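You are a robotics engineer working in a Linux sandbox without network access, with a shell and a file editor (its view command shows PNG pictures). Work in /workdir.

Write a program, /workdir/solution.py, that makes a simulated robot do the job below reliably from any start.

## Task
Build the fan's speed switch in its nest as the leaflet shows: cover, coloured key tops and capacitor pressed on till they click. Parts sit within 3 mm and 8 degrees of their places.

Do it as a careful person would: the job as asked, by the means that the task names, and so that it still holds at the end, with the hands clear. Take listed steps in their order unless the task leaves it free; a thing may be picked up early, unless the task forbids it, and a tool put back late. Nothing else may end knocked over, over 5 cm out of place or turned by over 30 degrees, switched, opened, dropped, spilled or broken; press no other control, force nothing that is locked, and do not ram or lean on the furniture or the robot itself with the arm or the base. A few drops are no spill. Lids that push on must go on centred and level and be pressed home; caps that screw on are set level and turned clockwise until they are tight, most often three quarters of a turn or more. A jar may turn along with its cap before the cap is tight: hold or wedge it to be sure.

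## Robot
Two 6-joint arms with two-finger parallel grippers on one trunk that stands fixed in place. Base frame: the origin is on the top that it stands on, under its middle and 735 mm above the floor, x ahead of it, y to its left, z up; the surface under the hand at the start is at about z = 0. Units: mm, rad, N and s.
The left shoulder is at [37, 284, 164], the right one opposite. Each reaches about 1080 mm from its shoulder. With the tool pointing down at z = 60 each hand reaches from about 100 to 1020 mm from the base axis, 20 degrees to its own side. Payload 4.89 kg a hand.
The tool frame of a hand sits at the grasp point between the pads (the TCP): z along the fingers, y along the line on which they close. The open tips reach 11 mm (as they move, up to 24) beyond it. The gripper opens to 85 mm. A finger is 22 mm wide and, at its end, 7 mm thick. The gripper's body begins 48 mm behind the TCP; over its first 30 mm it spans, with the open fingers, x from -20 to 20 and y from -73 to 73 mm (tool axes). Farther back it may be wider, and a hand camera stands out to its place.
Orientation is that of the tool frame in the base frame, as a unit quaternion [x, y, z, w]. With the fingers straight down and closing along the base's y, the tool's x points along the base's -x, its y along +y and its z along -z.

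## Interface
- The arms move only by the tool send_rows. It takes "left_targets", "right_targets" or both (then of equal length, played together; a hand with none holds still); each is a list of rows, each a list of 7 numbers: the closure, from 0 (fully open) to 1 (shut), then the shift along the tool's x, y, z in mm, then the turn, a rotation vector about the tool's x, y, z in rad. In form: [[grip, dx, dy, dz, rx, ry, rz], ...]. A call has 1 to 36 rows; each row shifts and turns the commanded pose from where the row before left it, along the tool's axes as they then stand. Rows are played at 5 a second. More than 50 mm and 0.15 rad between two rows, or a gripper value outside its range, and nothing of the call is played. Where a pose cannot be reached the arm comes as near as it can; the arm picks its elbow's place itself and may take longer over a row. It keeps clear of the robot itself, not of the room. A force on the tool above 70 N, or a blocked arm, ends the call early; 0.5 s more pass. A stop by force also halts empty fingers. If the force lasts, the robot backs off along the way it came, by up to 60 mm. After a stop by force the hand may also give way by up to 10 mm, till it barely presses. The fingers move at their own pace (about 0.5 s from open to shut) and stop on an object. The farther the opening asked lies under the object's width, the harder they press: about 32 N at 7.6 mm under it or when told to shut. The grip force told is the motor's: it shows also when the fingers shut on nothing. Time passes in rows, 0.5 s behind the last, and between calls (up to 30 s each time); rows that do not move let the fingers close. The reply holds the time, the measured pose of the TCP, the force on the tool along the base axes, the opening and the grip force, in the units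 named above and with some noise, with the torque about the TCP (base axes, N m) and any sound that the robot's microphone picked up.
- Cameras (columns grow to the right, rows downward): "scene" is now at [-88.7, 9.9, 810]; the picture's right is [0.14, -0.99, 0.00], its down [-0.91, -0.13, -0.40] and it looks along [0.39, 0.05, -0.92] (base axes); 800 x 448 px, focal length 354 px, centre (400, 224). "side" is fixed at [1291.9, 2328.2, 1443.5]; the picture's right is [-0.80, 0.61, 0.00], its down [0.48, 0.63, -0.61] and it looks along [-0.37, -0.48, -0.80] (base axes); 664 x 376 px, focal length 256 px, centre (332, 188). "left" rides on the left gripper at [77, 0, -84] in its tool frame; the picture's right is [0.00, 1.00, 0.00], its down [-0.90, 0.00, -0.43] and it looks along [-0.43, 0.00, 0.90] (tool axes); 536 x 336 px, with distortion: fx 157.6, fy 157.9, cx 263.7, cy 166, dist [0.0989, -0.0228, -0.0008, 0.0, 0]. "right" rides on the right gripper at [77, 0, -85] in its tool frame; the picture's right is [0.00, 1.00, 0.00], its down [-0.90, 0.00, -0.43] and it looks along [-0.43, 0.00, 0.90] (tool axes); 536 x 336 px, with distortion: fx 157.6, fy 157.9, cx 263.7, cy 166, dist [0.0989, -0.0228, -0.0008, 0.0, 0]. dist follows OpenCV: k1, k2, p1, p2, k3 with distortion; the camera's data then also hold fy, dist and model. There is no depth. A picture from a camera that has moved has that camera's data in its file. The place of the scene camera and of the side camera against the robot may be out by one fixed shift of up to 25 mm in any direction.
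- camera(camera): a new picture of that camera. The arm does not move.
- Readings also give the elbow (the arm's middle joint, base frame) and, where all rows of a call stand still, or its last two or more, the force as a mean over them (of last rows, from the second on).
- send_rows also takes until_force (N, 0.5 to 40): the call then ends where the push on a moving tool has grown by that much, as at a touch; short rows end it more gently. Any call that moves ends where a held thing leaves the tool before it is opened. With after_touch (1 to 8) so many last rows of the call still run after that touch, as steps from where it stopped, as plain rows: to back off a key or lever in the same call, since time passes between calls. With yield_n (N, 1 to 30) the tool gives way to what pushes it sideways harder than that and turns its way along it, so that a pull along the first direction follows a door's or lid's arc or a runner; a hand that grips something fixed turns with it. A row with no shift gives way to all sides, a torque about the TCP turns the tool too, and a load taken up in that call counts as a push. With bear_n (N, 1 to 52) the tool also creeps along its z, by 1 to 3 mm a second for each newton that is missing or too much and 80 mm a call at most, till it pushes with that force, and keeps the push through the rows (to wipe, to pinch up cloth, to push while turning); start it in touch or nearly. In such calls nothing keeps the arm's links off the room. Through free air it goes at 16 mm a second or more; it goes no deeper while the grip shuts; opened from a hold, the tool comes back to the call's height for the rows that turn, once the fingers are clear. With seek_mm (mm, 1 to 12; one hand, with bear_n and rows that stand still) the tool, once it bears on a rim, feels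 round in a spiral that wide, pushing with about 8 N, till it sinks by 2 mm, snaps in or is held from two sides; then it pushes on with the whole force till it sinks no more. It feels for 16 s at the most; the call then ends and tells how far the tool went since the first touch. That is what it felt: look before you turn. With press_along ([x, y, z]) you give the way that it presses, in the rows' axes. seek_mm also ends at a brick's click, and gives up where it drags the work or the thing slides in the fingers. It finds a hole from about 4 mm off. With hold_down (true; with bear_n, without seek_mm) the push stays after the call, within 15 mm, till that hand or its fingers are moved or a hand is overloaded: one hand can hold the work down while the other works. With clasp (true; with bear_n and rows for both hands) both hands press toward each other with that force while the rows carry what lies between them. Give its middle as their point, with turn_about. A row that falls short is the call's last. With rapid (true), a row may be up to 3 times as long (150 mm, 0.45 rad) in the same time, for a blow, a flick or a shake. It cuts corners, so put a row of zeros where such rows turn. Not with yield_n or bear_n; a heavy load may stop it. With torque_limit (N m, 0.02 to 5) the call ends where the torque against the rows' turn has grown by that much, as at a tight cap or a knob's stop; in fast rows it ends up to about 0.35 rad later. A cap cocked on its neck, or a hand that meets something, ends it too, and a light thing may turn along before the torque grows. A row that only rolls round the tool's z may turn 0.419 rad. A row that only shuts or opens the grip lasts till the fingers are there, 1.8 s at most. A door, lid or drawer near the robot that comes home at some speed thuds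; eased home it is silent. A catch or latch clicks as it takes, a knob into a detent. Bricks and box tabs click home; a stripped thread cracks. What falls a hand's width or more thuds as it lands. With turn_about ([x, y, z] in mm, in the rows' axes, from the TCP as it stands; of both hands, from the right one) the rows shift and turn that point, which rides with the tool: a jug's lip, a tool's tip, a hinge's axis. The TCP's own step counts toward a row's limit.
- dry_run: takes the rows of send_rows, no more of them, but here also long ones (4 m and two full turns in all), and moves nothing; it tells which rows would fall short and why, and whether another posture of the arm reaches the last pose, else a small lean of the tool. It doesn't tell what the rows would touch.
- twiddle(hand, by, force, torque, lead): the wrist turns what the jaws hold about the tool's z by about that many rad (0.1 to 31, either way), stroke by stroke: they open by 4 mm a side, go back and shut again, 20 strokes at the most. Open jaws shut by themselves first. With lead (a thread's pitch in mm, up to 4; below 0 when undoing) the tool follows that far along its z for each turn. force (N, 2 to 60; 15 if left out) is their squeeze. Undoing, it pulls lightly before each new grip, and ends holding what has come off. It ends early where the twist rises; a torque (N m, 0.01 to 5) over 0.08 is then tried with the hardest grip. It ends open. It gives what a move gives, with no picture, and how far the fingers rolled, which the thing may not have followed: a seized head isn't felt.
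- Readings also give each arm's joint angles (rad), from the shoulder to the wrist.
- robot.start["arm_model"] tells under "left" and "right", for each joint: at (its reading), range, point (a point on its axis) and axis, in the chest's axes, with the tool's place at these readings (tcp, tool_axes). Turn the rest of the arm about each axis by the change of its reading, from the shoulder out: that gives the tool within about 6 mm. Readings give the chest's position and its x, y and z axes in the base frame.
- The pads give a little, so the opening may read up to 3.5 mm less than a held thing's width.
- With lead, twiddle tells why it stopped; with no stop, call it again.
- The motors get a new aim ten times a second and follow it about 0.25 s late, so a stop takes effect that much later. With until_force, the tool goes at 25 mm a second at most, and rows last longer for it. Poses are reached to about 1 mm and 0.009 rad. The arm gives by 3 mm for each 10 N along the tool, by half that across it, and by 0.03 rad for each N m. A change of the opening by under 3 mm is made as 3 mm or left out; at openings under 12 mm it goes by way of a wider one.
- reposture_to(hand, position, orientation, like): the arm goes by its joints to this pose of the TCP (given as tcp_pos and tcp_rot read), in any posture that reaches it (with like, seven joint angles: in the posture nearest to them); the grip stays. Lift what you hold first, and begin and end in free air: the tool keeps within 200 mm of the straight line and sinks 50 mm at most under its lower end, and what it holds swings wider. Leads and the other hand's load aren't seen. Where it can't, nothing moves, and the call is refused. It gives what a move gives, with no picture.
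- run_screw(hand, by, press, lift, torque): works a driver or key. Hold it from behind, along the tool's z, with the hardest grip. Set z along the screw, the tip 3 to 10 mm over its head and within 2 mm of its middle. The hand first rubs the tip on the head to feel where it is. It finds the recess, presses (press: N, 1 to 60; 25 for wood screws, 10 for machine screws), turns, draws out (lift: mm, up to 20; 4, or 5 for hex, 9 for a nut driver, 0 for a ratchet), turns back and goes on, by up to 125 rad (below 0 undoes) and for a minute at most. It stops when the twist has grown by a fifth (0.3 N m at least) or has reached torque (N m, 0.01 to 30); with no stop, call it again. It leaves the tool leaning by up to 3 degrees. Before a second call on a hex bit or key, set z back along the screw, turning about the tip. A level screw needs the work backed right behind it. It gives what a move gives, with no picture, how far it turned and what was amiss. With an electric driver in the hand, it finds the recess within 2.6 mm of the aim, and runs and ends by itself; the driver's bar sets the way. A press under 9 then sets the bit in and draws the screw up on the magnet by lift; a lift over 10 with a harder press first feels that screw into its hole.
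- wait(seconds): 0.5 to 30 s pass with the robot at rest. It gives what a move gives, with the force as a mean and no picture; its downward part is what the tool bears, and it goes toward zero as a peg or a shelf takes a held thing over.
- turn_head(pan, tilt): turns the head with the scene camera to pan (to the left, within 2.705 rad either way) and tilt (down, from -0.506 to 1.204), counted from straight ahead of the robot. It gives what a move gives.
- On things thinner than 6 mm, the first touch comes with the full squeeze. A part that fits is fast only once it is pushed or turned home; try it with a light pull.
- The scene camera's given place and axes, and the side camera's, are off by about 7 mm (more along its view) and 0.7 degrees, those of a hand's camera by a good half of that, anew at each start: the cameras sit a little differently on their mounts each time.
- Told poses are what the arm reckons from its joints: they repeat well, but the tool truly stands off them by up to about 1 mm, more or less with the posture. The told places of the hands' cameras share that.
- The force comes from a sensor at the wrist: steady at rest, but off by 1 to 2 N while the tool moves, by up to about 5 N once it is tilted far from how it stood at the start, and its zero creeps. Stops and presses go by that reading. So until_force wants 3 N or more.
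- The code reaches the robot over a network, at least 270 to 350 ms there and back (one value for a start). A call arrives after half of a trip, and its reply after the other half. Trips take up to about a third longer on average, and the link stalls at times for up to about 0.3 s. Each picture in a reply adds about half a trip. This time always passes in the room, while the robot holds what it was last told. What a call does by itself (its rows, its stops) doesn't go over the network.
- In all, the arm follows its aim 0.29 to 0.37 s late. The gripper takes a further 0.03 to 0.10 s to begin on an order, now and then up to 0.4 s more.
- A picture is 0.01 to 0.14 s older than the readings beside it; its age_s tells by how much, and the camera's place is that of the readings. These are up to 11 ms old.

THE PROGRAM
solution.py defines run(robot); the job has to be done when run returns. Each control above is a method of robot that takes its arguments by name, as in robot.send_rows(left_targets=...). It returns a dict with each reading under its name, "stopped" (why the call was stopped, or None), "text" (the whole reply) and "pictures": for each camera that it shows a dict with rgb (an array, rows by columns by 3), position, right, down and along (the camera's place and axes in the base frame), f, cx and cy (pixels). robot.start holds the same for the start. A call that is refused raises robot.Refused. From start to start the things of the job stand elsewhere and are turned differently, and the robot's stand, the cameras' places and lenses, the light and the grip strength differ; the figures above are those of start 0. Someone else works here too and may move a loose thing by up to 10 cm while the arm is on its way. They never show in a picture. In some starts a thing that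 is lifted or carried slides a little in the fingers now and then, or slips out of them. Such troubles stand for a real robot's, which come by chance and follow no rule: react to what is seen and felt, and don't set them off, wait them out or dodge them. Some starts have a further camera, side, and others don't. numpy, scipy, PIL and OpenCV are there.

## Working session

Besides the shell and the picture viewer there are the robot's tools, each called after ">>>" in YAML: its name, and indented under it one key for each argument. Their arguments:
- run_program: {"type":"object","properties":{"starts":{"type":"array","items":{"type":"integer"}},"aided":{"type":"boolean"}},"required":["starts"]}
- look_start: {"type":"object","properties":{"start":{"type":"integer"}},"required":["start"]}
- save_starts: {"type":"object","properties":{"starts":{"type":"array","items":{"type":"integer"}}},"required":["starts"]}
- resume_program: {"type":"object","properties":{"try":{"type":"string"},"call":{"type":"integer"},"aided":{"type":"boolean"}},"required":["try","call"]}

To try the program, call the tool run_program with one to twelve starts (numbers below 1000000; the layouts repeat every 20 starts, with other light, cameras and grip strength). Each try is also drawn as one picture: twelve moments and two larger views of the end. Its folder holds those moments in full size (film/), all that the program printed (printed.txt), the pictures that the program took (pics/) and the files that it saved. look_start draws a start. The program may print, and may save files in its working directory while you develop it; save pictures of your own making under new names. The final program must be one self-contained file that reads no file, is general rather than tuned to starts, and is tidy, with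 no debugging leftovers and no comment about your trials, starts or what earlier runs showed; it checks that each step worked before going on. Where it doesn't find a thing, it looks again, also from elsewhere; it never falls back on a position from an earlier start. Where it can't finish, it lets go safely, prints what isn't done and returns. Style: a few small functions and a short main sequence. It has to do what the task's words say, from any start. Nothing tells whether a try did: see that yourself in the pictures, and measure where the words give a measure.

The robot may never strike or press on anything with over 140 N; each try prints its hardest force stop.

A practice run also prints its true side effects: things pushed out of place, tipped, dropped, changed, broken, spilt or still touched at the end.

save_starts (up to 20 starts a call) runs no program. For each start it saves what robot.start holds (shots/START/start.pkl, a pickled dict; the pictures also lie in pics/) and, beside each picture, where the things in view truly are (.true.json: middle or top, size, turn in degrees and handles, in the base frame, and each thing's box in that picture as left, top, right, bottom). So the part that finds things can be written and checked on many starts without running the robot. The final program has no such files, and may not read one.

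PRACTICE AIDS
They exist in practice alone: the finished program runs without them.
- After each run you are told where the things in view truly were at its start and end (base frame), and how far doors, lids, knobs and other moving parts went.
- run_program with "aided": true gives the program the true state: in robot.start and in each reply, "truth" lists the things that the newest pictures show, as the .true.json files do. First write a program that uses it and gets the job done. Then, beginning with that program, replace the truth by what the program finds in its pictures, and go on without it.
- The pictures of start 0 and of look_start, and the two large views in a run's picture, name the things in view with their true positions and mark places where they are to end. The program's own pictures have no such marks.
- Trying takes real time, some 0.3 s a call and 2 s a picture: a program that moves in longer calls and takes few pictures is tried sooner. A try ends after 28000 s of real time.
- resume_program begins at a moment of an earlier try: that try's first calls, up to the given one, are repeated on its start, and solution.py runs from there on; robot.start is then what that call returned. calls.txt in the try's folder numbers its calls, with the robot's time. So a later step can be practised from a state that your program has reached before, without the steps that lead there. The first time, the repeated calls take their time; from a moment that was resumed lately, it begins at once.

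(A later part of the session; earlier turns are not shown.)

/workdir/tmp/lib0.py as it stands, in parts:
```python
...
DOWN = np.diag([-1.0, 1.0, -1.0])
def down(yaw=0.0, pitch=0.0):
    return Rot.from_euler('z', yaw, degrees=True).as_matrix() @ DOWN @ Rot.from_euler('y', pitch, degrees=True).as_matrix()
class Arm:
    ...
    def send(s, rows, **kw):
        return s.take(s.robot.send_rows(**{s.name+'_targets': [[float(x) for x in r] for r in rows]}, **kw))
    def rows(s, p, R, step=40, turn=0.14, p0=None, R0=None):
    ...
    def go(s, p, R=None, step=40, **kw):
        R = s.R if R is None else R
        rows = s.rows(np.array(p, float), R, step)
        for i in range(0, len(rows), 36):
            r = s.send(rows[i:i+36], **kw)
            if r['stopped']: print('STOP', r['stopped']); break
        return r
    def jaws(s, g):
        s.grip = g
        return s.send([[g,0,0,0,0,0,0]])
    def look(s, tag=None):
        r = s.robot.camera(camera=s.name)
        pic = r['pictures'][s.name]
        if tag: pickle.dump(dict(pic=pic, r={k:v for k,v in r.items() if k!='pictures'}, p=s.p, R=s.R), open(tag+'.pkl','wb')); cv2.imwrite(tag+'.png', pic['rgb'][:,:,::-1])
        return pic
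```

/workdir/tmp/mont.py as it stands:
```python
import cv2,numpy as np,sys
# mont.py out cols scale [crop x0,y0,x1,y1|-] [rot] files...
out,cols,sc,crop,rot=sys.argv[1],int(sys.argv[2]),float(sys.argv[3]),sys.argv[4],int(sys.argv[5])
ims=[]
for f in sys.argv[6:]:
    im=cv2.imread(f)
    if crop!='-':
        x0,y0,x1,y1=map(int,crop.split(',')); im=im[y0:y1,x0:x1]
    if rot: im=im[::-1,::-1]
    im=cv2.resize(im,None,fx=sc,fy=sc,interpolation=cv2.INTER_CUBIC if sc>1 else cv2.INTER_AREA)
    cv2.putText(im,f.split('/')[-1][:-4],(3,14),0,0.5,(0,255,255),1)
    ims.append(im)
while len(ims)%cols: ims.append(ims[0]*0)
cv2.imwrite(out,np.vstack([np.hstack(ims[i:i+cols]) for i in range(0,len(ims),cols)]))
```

View /workdir/tmp/b.png

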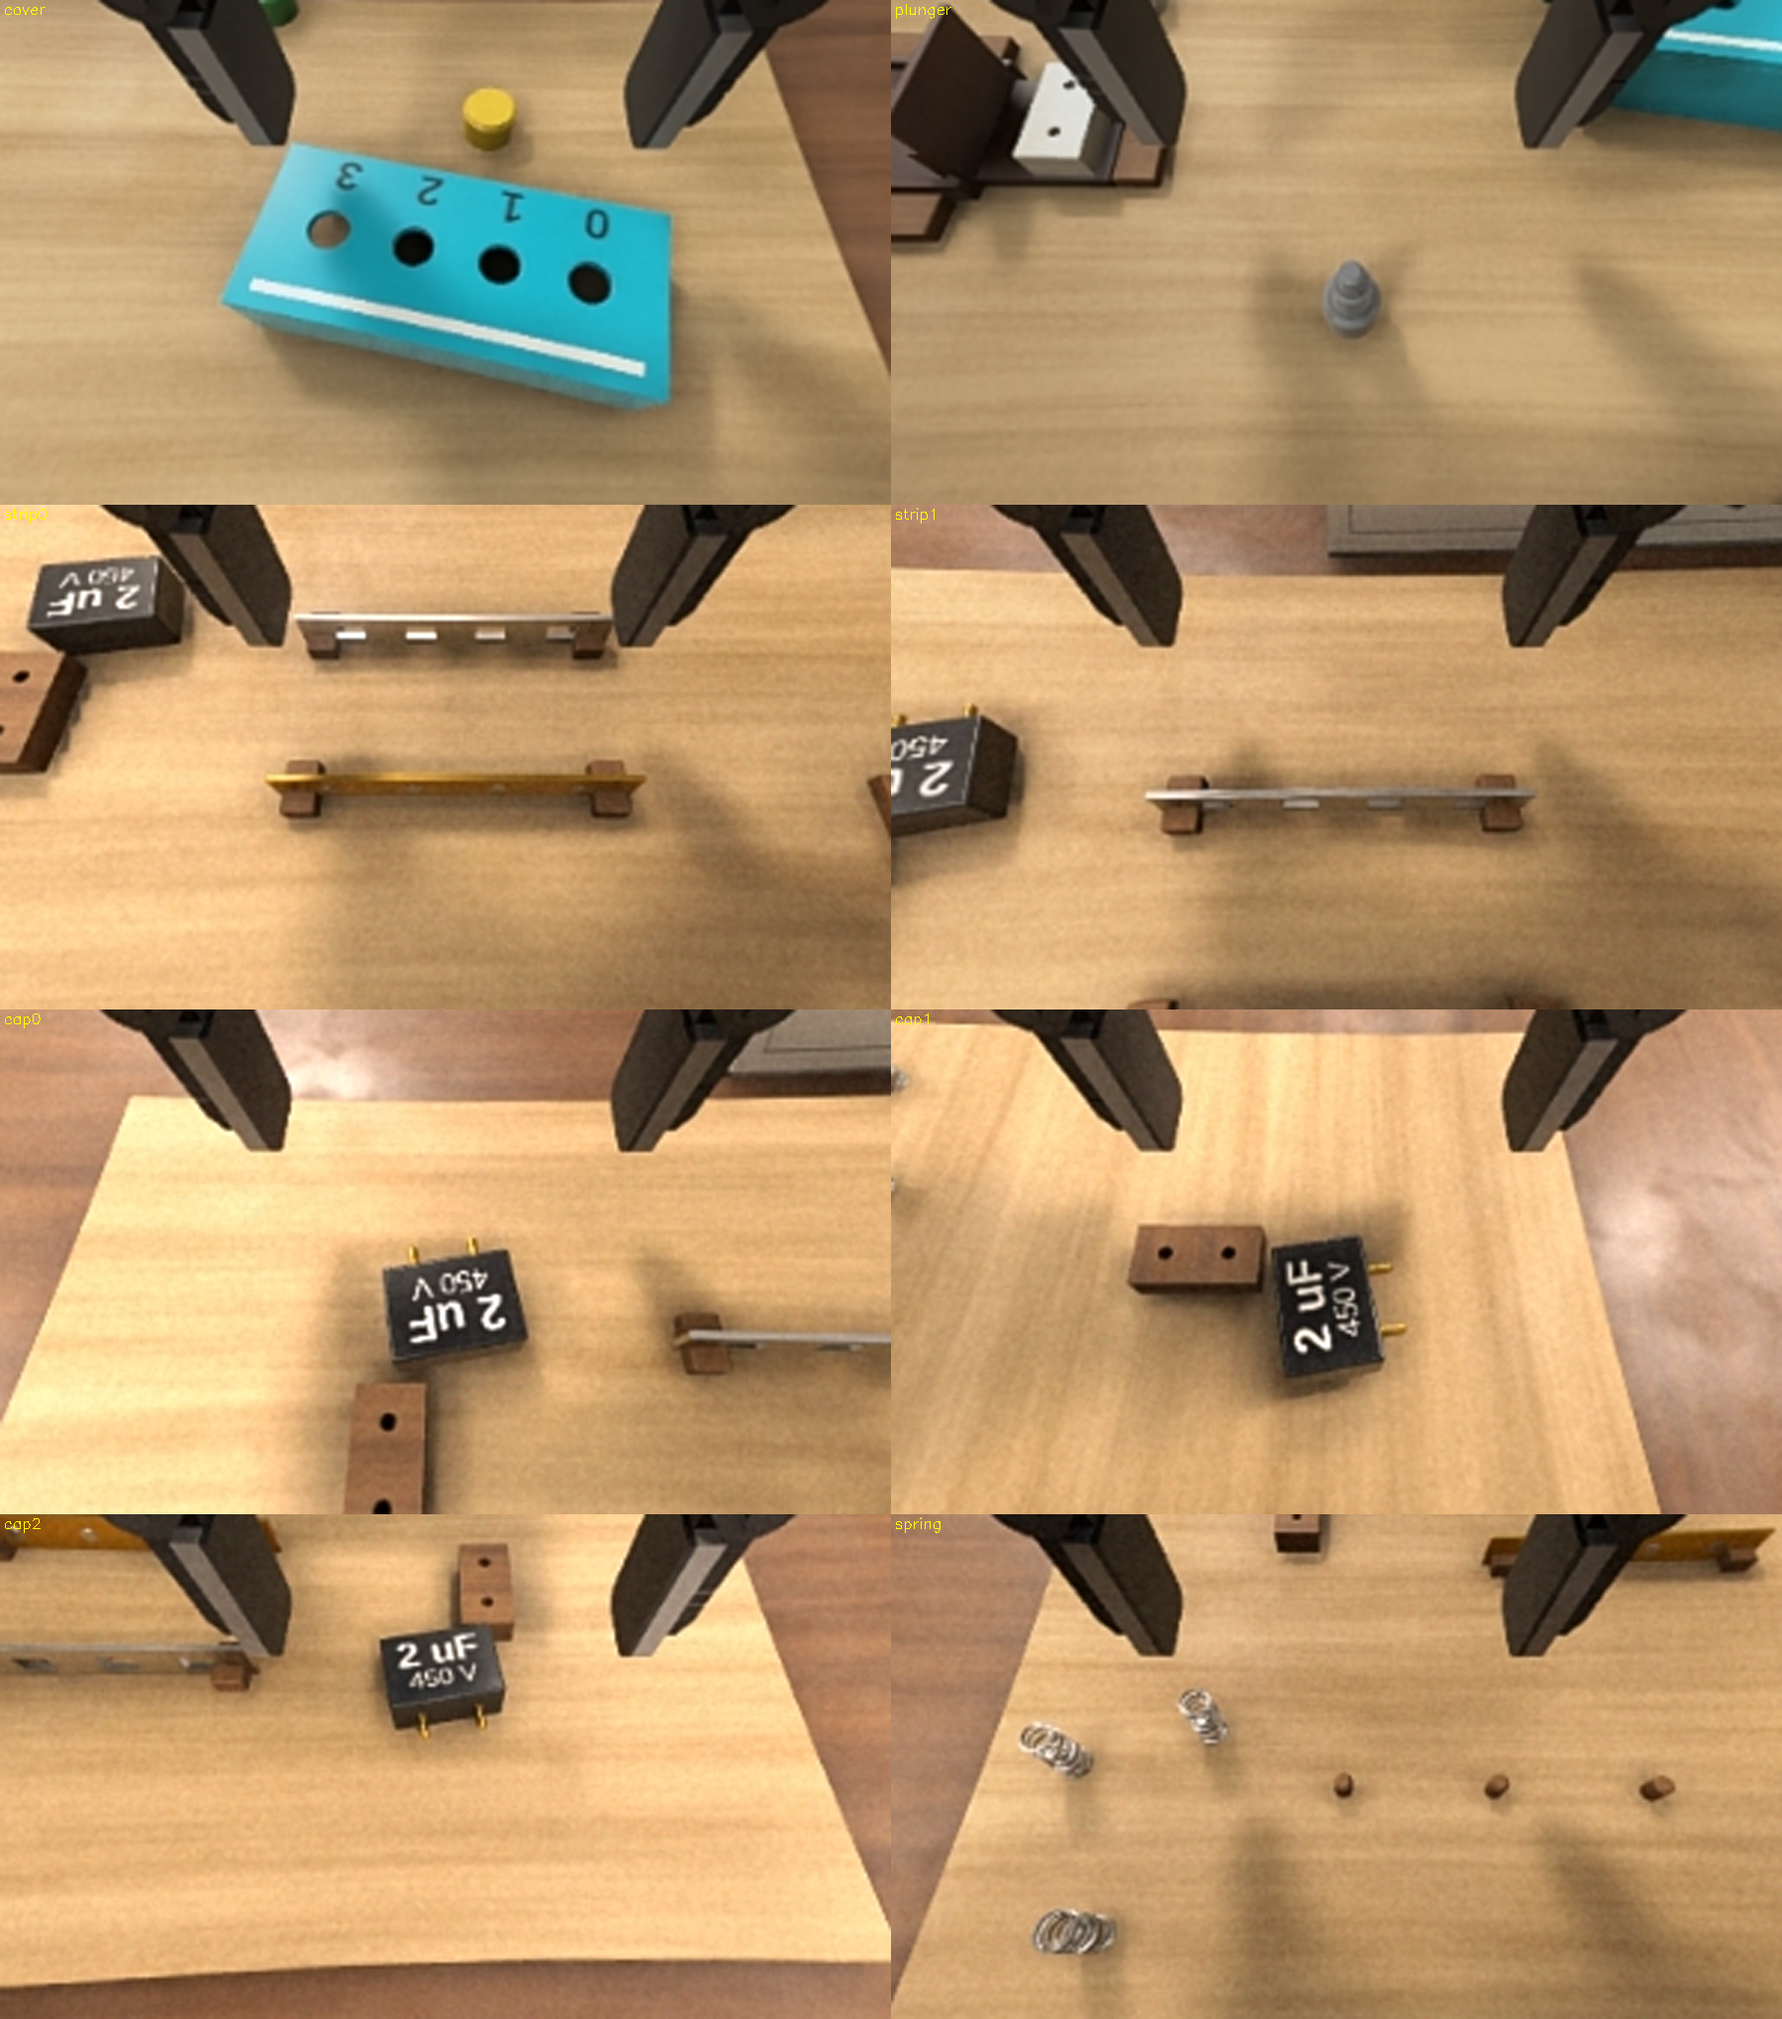

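View /workdir/tmp/a.png

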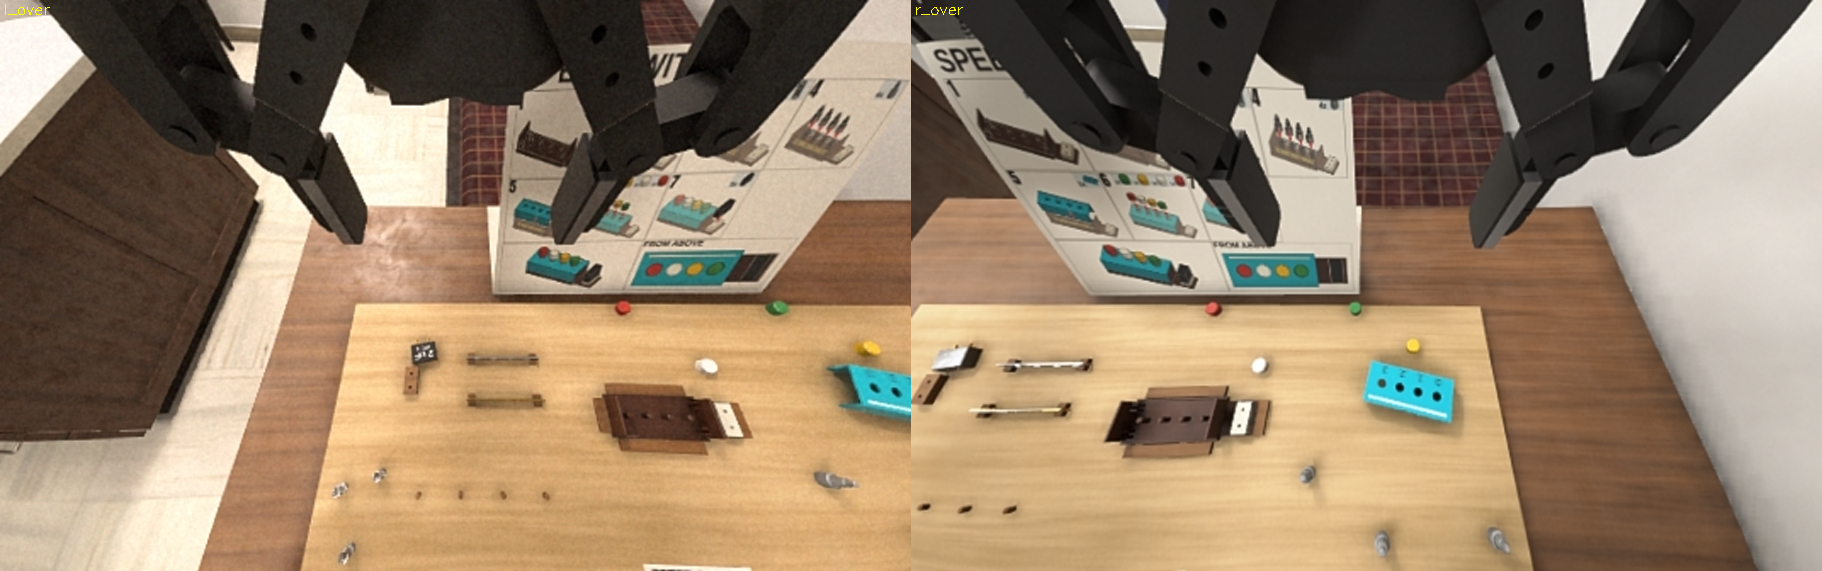

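```bash
cd /workdir; cat tmp/lib0.py > solution.py; cat >> solution.py <<'E'
def aim(arm, target, dist, Rt, ang):
    # put the camera at dist from target, target at ang deg (outward +) from tool z
    a=np.radians(ang); d=Rt@np.array([np.sin(a),0,np.cos(a)])
    return np.array(target)-d*dist-Rt@np.array([77,0,-84.])
def run(robot):
    L, R = Arm(robot,'left'), Arm(robot,'right')
    L.go([450,400,300], down())
    R.go([380,-150,300], down())
    r=robot.dry_run(right_targets=R.rows(np.array([150,-400,30.]),down(),step=500)); print({k:v for k,v in r.items()})
    r=robot.dry_run(right_targets=R.rows(np.array([350,-200,30.]),down(),step=500)); print({k:v for k,v in r.items()})
    R.go([350,-100,150], down())
    print('precision')
    for d in [(0,0,0),(0,0,0),(0.3,0,0),(0.3,0,0),(0.3,0,0),(-0.3,0,0),(-0.3,0,0),(0,0.3,0),(0,0.3,0),(0,-0.3,0),(0,0,0.3),(0,0,0.3),(0,0,-1),(2,0,0),(-2,0,0)]:
        r=R.send([[0,*d,0,0,0]]); print(d,R.p,r['right_tcp_rot'],r['t'], r['right_ft_force'])
    for k in range(4):
        r=R.go([330,-80,120],down(10)); print(R.p, np.degrees(Rot.from_matrix(R.R@down(10).T).as_rotvec()).round(2))
    r=robot.wait(seconds=1); print(r['right_tcp_pos'])
    for g in [0.2,0.4,0.6,0.7,0.8,0.85,0.9,0.95,1.0,0.9,0.8]:
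        r=R.jaws(g); print(g,R.gap,r['right_finger_force'],r['t'],R.p); R.look(f'grip{int(g*100)}')
    R.jaws(1.0)
    print(r['truth'][:2])
    # calibration views
    R.go([310,-40,150], down(0))
    k=0
    for yaw,pitch,dist,ang in [(0,0,130,-20),(0,20,130,-20),(0,-25,130,-20),(45,0,140,-10),(90,0,130,-20),(90,-25,130,-20),(135,0,140,-20),(90,20,140,-20),(0,0,200,-20),(-45,0,140,-10),(-90,0,130,-20),(-90,-25,140,-20),(-90,20,140,-20),(-120,0,140,-20)]:
        Rt=down(yaw,pitch); p=aim(R,[310,-20,25],dist+25,Rt,ang); p[2]=max(p[2],78)
        R.go(p,Rt); R.send([[1,0,0,0,0,0,0]]); R.look(f'hous{k:02d}'); k+=1
    R.go([380,-40,200], down(0))
E
```

```text
(no output)
```

>>> run_program:
  starts: [0]
  aided: true

```text
start 0: the program ran to its end; ended at 118 s after 92 calls; force stops 0; side effects: none; picture: runs/003_start0/film.png
truly, at the start (base frame, mm): latch bar middle [380.0, 190.0, 19.0], turned -90.0 degrees; contact strip middle [325.0, 190.0, 19.0], turned -90.0 degrees; key plunger middle [250.0, -172.0, 29.0], turned 89.0 degrees; key plunger middle [192.0, -260.0, 29.0], turned 62.0 degrees; key plunger middle [133.0, -248.0, 17.0], turned 116.0 degrees; key plunger middle [198.0, -384.0, 29.0], turned 132.0 degrees; red key top middle [459.0, -2.0, 19.0], turned -1.0 degrees; white key top middle [374.0, -89.0, 19.0], turned 12.0 degrees; yellow key top middle [402.0, -308.0, 19.0], turned -100.0 degrees; green key top middle [461.0, -220.0, 19.0], turned -9.0 degrees; switch cover middle [341.0, -296.0, 25.0], turned 78.0 degrees; run capacitor middle [392.0, 305.0, 20.0], turned 9.0 degrees; speed switch leaflet middle [586.0, -13.0, 133.0], turned -89.0 degrees; switch housing middle [310.0, -20.0, 29.0], turned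 -90.0 degrees; speed switch board middle [310.0, 0.0, 11.0], turned -90.0 degrees
truly, at the end (base frame, mm): latch bar middle [380.0, 190.0, 19.0], turned -90.0 degrees; contact strip middle [325.0, 190.0, 19.0], turned -90.0 degrees; key plunger middle [250.0, -172.0, 29.0], turned 89.0 degrees; key plunger middle [192.0, -260.0, 29.0], turned 62.0 degrees; key plunger middle [133.0, -248.0, 17.0], turned 116.0 degrees; key plunger middle [198.0, -384.0, 29.0], turned 132.0 degrees; red key top middle [459.0, -2.0, 19.0], turned -1.0 degrees; white key top middle [374.0, -89.0, 19.0], turned 12.0 degrees; yellow key top middle [402.0, -308.0, 19.0], turned -100.0 degrees; green key top middle [461.0, -220.0, 19.0], turned -9.0 degrees; switch cover middle [341.0, -296.0, 25.0], turned 78.0 degrees; run capacitor middle [392.0, 305.0, 20.0], turned 9.0 degrees; switch housing middle [310.0, -20.0, 29.0], turned -90.0 degrees; speed switch board middle [310.0, 0.0, 11.0], turned -90.0 degrees; speed switch leaflet middle [586.0, -13.0, 133.0], turned -89.0 degrees
'tilt': 90, 'foot_top_z': [12.0, 28.0]}, {'name': 'switch housing', 'centre': [310.0, -20.0, 29.0], 'size': [152.0, 50.0, 34.0], 'yaw': -90.0, 'tilt': 0, 'foot_top_z': [12.0, 46.0]}, {'name': 'speed switch leaflet', 'centre': [586.0, -13.0, 133.0], 'size': [420.0, 193.0, 265.0], 'yaw': -89.0, 'tilt': 0, 'foot_top_z': [0.0, 265.0]}, {'name': 'speed switch board', 'centre': [310.0, 0.0, 11.0], 'size': [840.0, 320.0, 22.0], 'yaw': -90.0, 'tilt': 0, 'foot_top_z': [0.0, 22.0]}], 'pictures': {}}
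precision
(0, 0, 0) [349.8 -99.7 150.2] [0.0, 1.0, 0.0, 0.0] 8.4 [0.2, -0.1, 0.3]
(0, 0, 0) [349.8 -99.7 150.1] [0.0, 1.0, 0.0, 0.0] 9.7 [0.1, -0.1, 0.2]
(0.3, 0, 0) [349.8 -99.7 150.1] [0.0, 1.0, 0.0, 0.0] 10.9 [0.0, 0.0, 0.1]
(0.3, 0, 0) [349.8 -99.7 150.2] [0.0, 1.0, 0.0, 0.0] 12.2 [0.0, -0.1, 0.2]
(0.3, 0, 0) [348.9 -99.7 150.2] [0.0, 1.0, 0.0, 0.0] 13.4 [0.1, -0.3, 0.1]
(-0.3, 0, 0) [349.  -99.7 150.1] [0.0, 1.0, 0.0, 0.0] 14.6 [-0.2, -0.4, 0.1]
(-0.3, 0, 0) [349.7 -99.6 150.1] [0.0, 1.0, 0.0, 0.0] 15.8 [-0.3, -0.1, 0.2]
(0, 0.3, 0) [349.6 -99.6 150.2] [0.0, 1.0, 0.0, 0.0] 17.1 [-0.3, -0.1, 0.2]
(0, 0.3, 0) [349.8 -98.4 150.1] [0.0, 1.0, 0.0, 0.0] 18.3 [-0.2, -0.1, 0.3]
(0, -0.3, 0) [349.8 -98.4 150.1] [0.0, 1.0, 0.0, 0.0] 19.5 [-0.4, 0.1, 0.1]
(0, 0, 0.3) [349.8 -98.4 150.1] [0.0, 1.0, 0.0, 0.0] 20.7 [-0.3, -0.2, 0.1]
(0, 0, 0.3) [349.7 -98.5 148.9] [0.0, 1.0, 0.0, 0.0] 22.0 [0.0, 0.1, 0.2]
(0, 0, -1) [349.7 -98.5 150.2] [0.0, 1.0, 0.0, 0.0] 23.2 [-0.5, -0.1, 0.0]
(2, 0, 0) [347.7 -98.8 150. ] [0.0, 1.0, 0.0, 0.0] 24.4 [-0.2, 0.1, 0.2]
(-2, 0, 0) [349.9 -98.8 149.9] [0.0, 1.0, 0.0, 0.0] 25.7 [-0.3, 0.2, 0.0]
[329.8 -80.1 120.6] [-0.11 -0.01 -0.13]
[329.9 -80.2 119.5] [ 0.    0.   -0.13]
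[329.7 -80.2 120.5] [0.34 0.03 0.44]
[330.7 -80.  119.6] [-0.23 -0.02 -0.24]
[330.6, -80.0, 119.6]
0.2 68.0 0.0 34.4 [330.7 -80.  119.6]
0.4 51.2 0.1 36.8 [330.6 -80.  119.6]
0.6 34.0 0.1 38.8 [330.6 -80.  119.6]
0.7 25.2 0.0 40.7 [330.7 -80.  119.6]
0.8 17.2 0.1 42.7 [330.7 -80.  119.6]
0.85 13.2 0.1 44.7 [330.6 -80.  119.6]
0.9 8.4 0.1 46.6 [330.6 -80.  119.6]
0.95 5.2 0.1 48.8 [330.6 -80.  119.6]
1.0 0.0 23.9 50.7 [330.7 -80.  119.6]
0.9 8.0 0.0 52.7 [330.7 -80.  119.6]
0.8 16.8 0.0 54.8 [330.7 -80.  119.6]
[{'name': 'latch bar', 'centre': [380.0, 190.0, 19.0], 'size': [105.0, 2.0, 14.0], 'yaw': -90.0, 'tilt': 0, 'foot_top_z': [12.0, 26.0]}, {'name': 'contact strip', 'centre': [325.0, 190.0, 19.0], 'size': [105.0, 2.0, 14.0], 'yaw': -90.0, 'tilt': 0, 'foot_top_z': [12.0, 26.0]}]
```

```bash
cd /workdir; head -c 1800 runs/003_start0/printed.txt | sed "s/'truth.*//"; echo; grep -o "^{'stopped.\{0,400\}" runs/003_start0/printed.txt | tail -1
cat tmp/lib0.py > solution.py; cat >> solution.py <<'E'
def run(robot):
    L, R = Arm(robot,'left'), Arm(robot,'right')
    rng=np.random.default_rng(0)
    cp,cR=R.p.copy(),DOWN.copy()
    def go(p,Rt,step=40,tail=0,tag=''):
        nonlocal cp,cR
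        rows=R.rows(np.array(p,float),Rt,step,p0=cp,R0=cR)+[[0]*7]*tail
        r=R.send(rows); d=np.linalg.norm(p-cp); cp,cR=np.array(p,float),Rt
        print(tag,'move %.1f'%d,'err',(R.p-cp).round(2),np.degrees(Rot.from_matrix(R.R@cR.T).as_rotvec()).round(2),r['t'])
    go(np.array([380,-150,300.]),DOWN)
    c=np.array([330,-60,120.])
    go(c,DOWN)
    for k in range(10):
        go(c+rng.normal(size=3)*20,down(rng.normal()*10),tag='big')
    go(c,DOWN)
    for k in range(10):
        go(c+rng.normal(size=3)*3,DOWN,tag='mid')
    for k in range(10):
        go(c+rng.normal(size=3)*0.6,DOWN,tag='small')
    for k in range(8):
        go(c+[0,0,-3*k],DOWN,step=1,tag='slow')
    for k in range(6):
        go(c+[0,0,-10*(k%2)],DOWN,step=40,tag='updown')
    for k in range(12):
        go(c+[0.2*k,0,0],DOWN,tag='creep')
E
```

```text
{'stopped': None, 'text': "right hand would fall short: row 1 (row 1: the arm would meet the robot's body; short by 160.0 mm and 0.0 rad; no clear posture reaches the last pose from here)", 'right hand would fall short': "row 1 (row 1: the arm would meet the robot's body; short by 160.0 mm and 0.0 rad; no clear posture reaches the last pose from here)", 
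{'stopped': None, 'text': 'every row is in reach', 'every row is in reach': '', 'truth': [{'name': 'latch bar', 'centre': [380.0, 190.0, 19.0], 'size': [105.0, 2.0, 14.0], 'yaw': -90.0, 'tilt': 0, 'foot_top_z': [12.0, 26.0]}, {'name': 'contact strip', 'centre': [325.0, 190.0, 19.0], 'size': [105.0, 2.0, 14.0], 'yaw': -90.0, 'tilt': 0, 'foot_top_z': [12.0, 26.0]}, {'name': 'key plunger', 'centre': [250.0, -
```

>>> run_program:
  starts: [0]

```text
start 0: the program ran to its end; ended at 81 s after 59 calls; force stops 0; side effects: none; picture: runs/004_start0/film.png
truly, at the start (base frame, mm): latch bar middle [380.0, 190.0, 19.0], turned -90.0 degrees; contact strip middle [325.0, 190.0, 19.0], turned -90.0 degrees; key plunger middle [250.0, -172.0, 29.0], turned 89.0 degrees; key plunger middle [192.0, -260.0, 29.0], turned 62.0 degrees; key plunger middle [133.0, -248.0, 17.0], turned 116.0 degrees; key plunger middle [198.0, -384.0, 29.0], turned 132.0 degrees; red key top middle [459.0, -2.0, 19.0], turned -1.0 degrees; white key top middle [374.0, -89.0, 19.0], turned 12.0 degrees; yellow key top middle [402.0, -308.0, 19.0], turned -100.0 degrees; green key top middle [461.0, -220.0, 19.0], turned -9.0 degrees; switch cover middle [341.0, -296.0, 25.0], turned 78.0 degrees; run capacitor middle [392.0, 305.0, 20.0], turned 9.0 degrees; speed switch leaflet middle [586.0, -13.0, 133.0], turned -89.0 degrees; switch housing middle [310.0, -20.0, 29.0], turned -90.0 degrees; speed switch board middle [310.0, 0.0, 11.0], turned -90.0 degrees
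truly, at the end (base frame, mm): latch bar middle [380.0, 190.0, 19.0], turned -90.0 degrees; contact strip middle [325.0, 190.0, 19.0], turned -90.0 degrees; key plunger middle [250.0, -172.0, 29.0], turned 89.0 degrees; key plunger middle [192.0, -260.0, 29.0], turned 62.0 degrees; key plunger middle [133.0, -248.0, 17.0], turned 116.0 degrees; key plunger middle [198.0, -384.0, 29.0], turned 132.0 degrees; red key top middle [459.0, -2.0, 19.0], turned -1.0 degrees; white key top middle [374.0, -89.0, 19.0], turned 12.0 degrees; yellow key top middle [402.0, -308.0, 19.0], turned -100.0 degrees; green key top middle [461.0, -220.0, 19.0], turned -9.0 degrees; switch cover middle [341.0, -296.0, 25.0], turned 78.0 degrees; run capacitor middle [392.0, 305.0, 20.0], turned 9.0 degrees; switch housing middle [310.0, -20.0, 29.0], turned -90.0 degrees; speed switch board middle [310.0, 0.0, 11.0], turned -90.0 degrees; speed switch leaflet middle [586.0, -13.0, 133.0], turned -89.0 degrees
0.25  0.33 -0.28] [0.   0.11 0.11] 24.8
mid move 4.1 err [ 0.01  0.63 -0.13] [0.   0.11 0.11] 26.0
mid move 6.1 err [0.31 0.31 0.01] [0.   0.11 0.11] 27.2
mid move 6.7 err [0.15 0.89 0.61] [0.   0.11 0.11] 28.5
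mid move 7.2 err [ 0.91  0.48 -0.81] [0.   0.11 0.11] 29.8
mid move 9.7 err [ 0.11  0.68 -0.35] [0.11 0.11 0.11] 31.1
mid move 12.0 err [-0.16  0.7  -0.09] [0.   0.11 0.11] 32.3
small move 8.3 err [ 0.77  0.79 -0.1 ] [0.   0.11 0.11] 33.6
small move 1.6 err [0.17 0.81 0.19] [0.   0.11 0.11] 34.8
small move 1.0 err [ 0.2   0.34 -0.53] [0.   0.11 0.11] 36.0
small move 1.7 err [ 0.5   1.09 -0.32] [0.   0.11 0.11] 37.3
small move 1.7 err [0.93 0.85 0.07] [0.   0.11 0.11] 38.5
small move 1.9 err [ 0.42  0.75 -0.58] [0.   0.11 0.11] 39.8
small move 1.4 err [ 0.95  1.09 -0.53] [0.   0.11 0.11] 41.0
small move 1.9 err [ 0.66  0.46 -0.26] [0.   0.11 0.11] 42.3
small move 1.3 err [ 0.35  0.58 -0.7 ] [0.   0.11 0.11] 43.5
small move 1.8 err [0.85 1.   0.44] [0.   0.11 0.11] 44.8
slow move 1.2 err [ 0.5  0.2 -0.4] [0.   0.11 0.11] 46.2
slow move 3.0 err [ 0.5  0.5 -0.4] [0.   0.11 0.11] 47.9
slow move 3.0 err [ 0.3  0.6 -0.1] [0.   0.11 0.11] 49.6
slow move 3.0 err [ 0.3  0.8 -0.1] [0.   0.11 0.11] 51.4
slow move 3.0 err [ 0.4  0.6 -0.5] [0.   0.11 0.11] 53.0
slow move 3.0 err [ 0.3  0.8 -0.3] [0.   0.11 0.11] 54.7
slow move 3.0 err [ 0.5  0.7 -0.7] [0.   0.11 0.11] 56.3
slow move 3.0 err [ 0.3  0.6 -0.7] [0.   0.11 0.11] 57.9
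updown move 21.0 err [ 0.   0.6 -0.8] [0.   0.11 0.11] 59.2
updown move 10.0 err [ 0.5  0.8 -0.3] [0.   0.11 0.11] 60.4
updown move 10.0 err [ 0.2  0.6 -0.2] [0.   0.11 0.11] 61.7
updown move 10.0 err [ 0.5  0.8 -0.1] [0.   0.11 0.11] 63.0
updown move 10.0 err [0.1 0.6 0.1] [0.   0.11 0.11] 64.2
updown move 10.0 err [ 0.2  0.9 -0.3] [0.   0.11 0.11] 65.5
creep move 10.0 err [ 0.3  0.7 -0.8] [0.   0.11 0.11] 66.8
creep move 0.2 err [ 0.8  0.6 -0.3] [0.   0.11 0.11] 68.0
creep move 0.2 err [ 0.4  0.6 -0.2] [0.   0.11 0.11] 69.3
creep move 0.2 err [ 0.2  0.6 -0.2] [0.   0.11 0.11] 70.5
creep move 0.2 err [ 0.   0.6 -0.2] [0.   0.11 0.11] 71.7
creep move 0.2 err [ 0.9  0.9 -0.2] [0.   0.11 0.11] 73.0
creep move 0.2 err [ 0.7  0.9 -0.2] [0.   0.11 0.11] 74.2
creep move 0.2 err [ 0.5  0.9 -0.2] [0.   0.11 0.11] 75.5
creep move 0.2 err [ 0.3  0.9 -0.2] [0.   0.11 0.11] 76.7
creep move 0.2 err [ 0.1  0.9 -0.2] [0.   0.11 0.11] 78.0
creep move 0.2 err [ 0.9  1.1 -0.5] [0.   0.11 0.11] 79.2
creep move 0.2 err [ 0.7  1.1 -0.5] [0.   0.11 0.11] 80.4
```

```bash
cd /workdir; head -16 runs/004_start0/printed.txt; python3 - <<'E'
import pickle,glob,numpy as np
from scipy.spatial.transform import Rotation as Rot
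np.set_printoptions(suppress=True,precision=3)
for f in sorted(glob.glob('runs/003_start0/hous*.pkl'))[:8]+sorted(glob.glob('runs/002_start0/[cs]*.pkl')):
    d=pickle.load(open(f,'rb')); c=d['pic']; C=np.array([c['right'],c['down'],c['along']]).T
    print(f, d['R'].T@(c['position']-d['p']), np.degrees(Rot.from_matrix(d['R'].T@C).as_euler('xyz')))
for s in range(8):
    d=pickle.load(open(f'shots/{s}/start.pkl','rb'))
    for h in ['left','right']:
        c=d['pictures'][h]; C=np.array([c['right'],c['down'],c['along']]).T; R=np.array(d['arm_model'][h]['tool_axes']).T
        print(s,h,R.T@(c['position']-d[h+'_tcp_pos']),np.degrees(Rot.from_matrix(R.T@C).as_euler('xyz')),c['f'],c['fy'],c['cx'],c['cy'],c['dist'],c['rgb'].shape)
E
python3 tmp/mont.py tmp/a.png 4 1.6 118,40,418,260 1 runs/003_start0/hous*.png runs/003_start0/grip80.png runs/003_start0/grip95.png
```

```text
 move 202.9 err [-0.2  0.6 -0.3] [-0.11 -0.11  0.  ] 2.1
 move 207.4 err [ 0.3  0.3 -0.4] [-0.11  0.    0.  ] 4.4
big move 13.3 err [ 0.29  0.64 -0.01] [ 0.    0.   -0.02] 5.6
big move 21.2 err [0.71 1.07 0.02] [ 0.    0.   -0.18] 7.1
big move 50.6 err [ 0.37  0.71 -0.23] [0.11 0.12 0.05] 8.5
big move 40.6 err [ 0.4   0.38 -0.28] [-0.11  0.01  0.1 ] 9.9
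big move 48.7 err [0.79 0.73 0.07] [0.22 0.13 0.13] 11.6
big move 40.8 err [ 0.57  0.77 -0.6 ] [-0.12  0.11  0.27] 13.0
big move 32.8 err [ 0.33  0.92 -0.53] [ 0.13  0.22 -0.19] 14.4
big move 27.9 err [ 0.65  0.7  -0.31] [0.   0.   0.03] 15.7
big move 26.0 err [ 0.18  0.38 -0.19] [ 0.  0. -0.] 16.9
big move 20.2 err [ 0.38  0.79 -0.28] [ 0.11  0.01 -0.23] 18.4
 move 20.6 err [ 0.8  0.9 -0.2] [0.   0.11 0.11] 19.8
mid move 7.2 err [ 0.58  0.86 -0.14] [0.   0.11 0.11] 21.0
mid move 8.7 err [ 0.26  0.11 -0.36] [0.   0.11 0.11] 22.3
mid move 8.4 err [ 0.33  0.42 -0.2 ] [0.   0.11 0.11] 23.5
runs/003_start0/hous00.pkl [ 76.241   0.138 -84.899] [-25.464   0.017  89.956]
runs/003_start0/hous01.pkl [ 76.353  -0.171 -84.757] [-25.576   0.035  90.051]
runs/003_start0/hous02.pkl [ 76.419  -0.228 -84.65 ] [-25.516   0.046  90.031]
runs/003_start0/hous03.pkl [ 76.28   -0.439 -84.941] [-25.445  -0.07   90.003]
runs/003_start0/hous04.pkl [ 76.861   0.018 -84.718] [-25.332  -0.098  90.088]
runs/003_start0/hous05.pkl [ 77.005  -0.662 -84.72 ] [-25.512  -0.066  89.992]
runs/003_start0/hous06.pkl [ 77.132  -0.141 -84.282] [-25.448  -0.04   89.992]
runs/003_start0/hous07.pkl [ 76.628  -0.331 -84.765] [-25.426  -0.031  90.063]
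runs/002_start0/cap0.pkl [ 76.33    0.861 -84.857] [-25.52    0.079  90.043]
runs/002_start0/cap1.pkl [ 76.141  -0.304 -84.923] [-25.566  -0.055  90.066]
runs/002_start0/cap2.pkl [ 76.895  -0.782 -84.964] [-25.368   0.044  90.16 ]
runs/002_start0/cover.pkl [ 76.544   0.012 -84.5  ] [-25.713  -0.097  90.009]
runs/002_start0/spring.pkl [ 76.168   1.122 -84.946] [-25.437  -0.096  89.996]
runs/002_start0/strip0.pkl [ 76.498   1.192 -84.696] [-25.589  -0.085  90.07 ]
runs/002_start0/strip1.pkl [ 76.411   0.781 -84.708] [-25.635  -0.005  90.022]
0 left [ 76.766   1.367 -84.731] [-25.558  -0.044  90.017] 157.6 157.9 263.7 166.0 [ 0.099 -0.023 -0.001  0.     0.   ] (336, 536, 3)
0 right [ 76.492   0.085 -84.808] [-25.524  -0.052  90.015] 157.6 157.9 263.7 166.0 [ 0.099 -0.023 -0.001  0.     0.   ] (336, 536, 3)
1 left [ 76.007  -0.208 -84.884] [-25.487   0.     89.992] 157.6 157.9 263.7 166.0 [ 0.099 -0.023 -0.001  0.     0.   ] (336, 536, 3)
1 right [ 76.1    -0.256 -83.2  ] [-25.499  -0.     89.993] 157.6 157.9 263.7 166.0 [ 0.099 -0.023 -0.001  0.     0.   ] (336, 536, 3)
2 left [ 78.098   0.064 -85.094] [-25.512   0.085  90.   ] 157.6 157.9 263.7 166.0 [ 0.099 -0.023 -0.001  0.     0.   ] (336, 536, 3)
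2 right [ 76.806   0.554 -84.784] [-25.492   0.08   89.989] 157.6 157.9 263.7 166.0 [ 0.099 -0.023 -0.001  0.     0.   ] (336, 536, 3)
3 left [ 76.475  -0.986 -84.923] [-25.654   0.021  90.029] 157.6 157.9 263.7 166.0 [ 0.099 -0.023 -0.001  0.     0.   ] (336, 536, 3)
3 right [ 77.041   0.068 -84.554] [-25.643   0.023  90.039] 157.6 157.9 263.7 166.0 [ 0.099 -0.023 -0.001  0.     0.   ] (336, 536, 3)
4 left [ 78.093   0.417 -84.714] [-25.498  -0.057  90.006] 157.6 157.9 263.7 166.0 [ 0.099 -0.023 -0.001  0.     0.   ] (336, 536, 3)
4 right [ 76.753   0.442 -84.562] [-25.5    -0.034  89.993] 157.6 157.9 263.7 166.0 [ 0.099 -0.023 -0.001  0.     0.   ] (336, 536, 3)
5 left [ 76.058   0.1   -84.838] [-25.514   0.027  90.002] 157.6 157.9 263.7 166.0 [ 0.099 -0.023 -0.001  0.     0.   ] (336, 536, 3)
5 right [ 77.067  -0.094 -84.539] [-25.506   0.016  90.018] 157.6 157.9 263.7 166.0 [ 0.099 -0.023 -0.001  0.     0.   ] (336, 536, 3)
6 left [ 75.826  -0.8   -85.177] [-25.455  -0.09   89.973] 157.6 157.9 263.7 166.0 [ 0.099 -0.023 -0.001  0.     0.   ] (336, 536, 3)
6 right [ 76.917  -0.421 -84.484] [-25.452  -0.1    89.976] 157.6 157.9 263.7 166.0 [ 0.099 -0.023 -0.001  0.     0.   ] (336, 536, 3)
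7 left [ 76.4     0.966 -84.8  ] [-25.468   0.002  90.044] 157.6 157.9 263.7 166.0 [ 0.099 -0.023 -0.001  0.     0.   ] (336, 536, 3)
7 right [ 76.458  -0.089 -84.738] [-25.491  -0.     90.047] 157.6 157.9 263.7 166.0 [ 0.099 -0.023 -0.001  0.     0.   ] (336, 536, 3)
```

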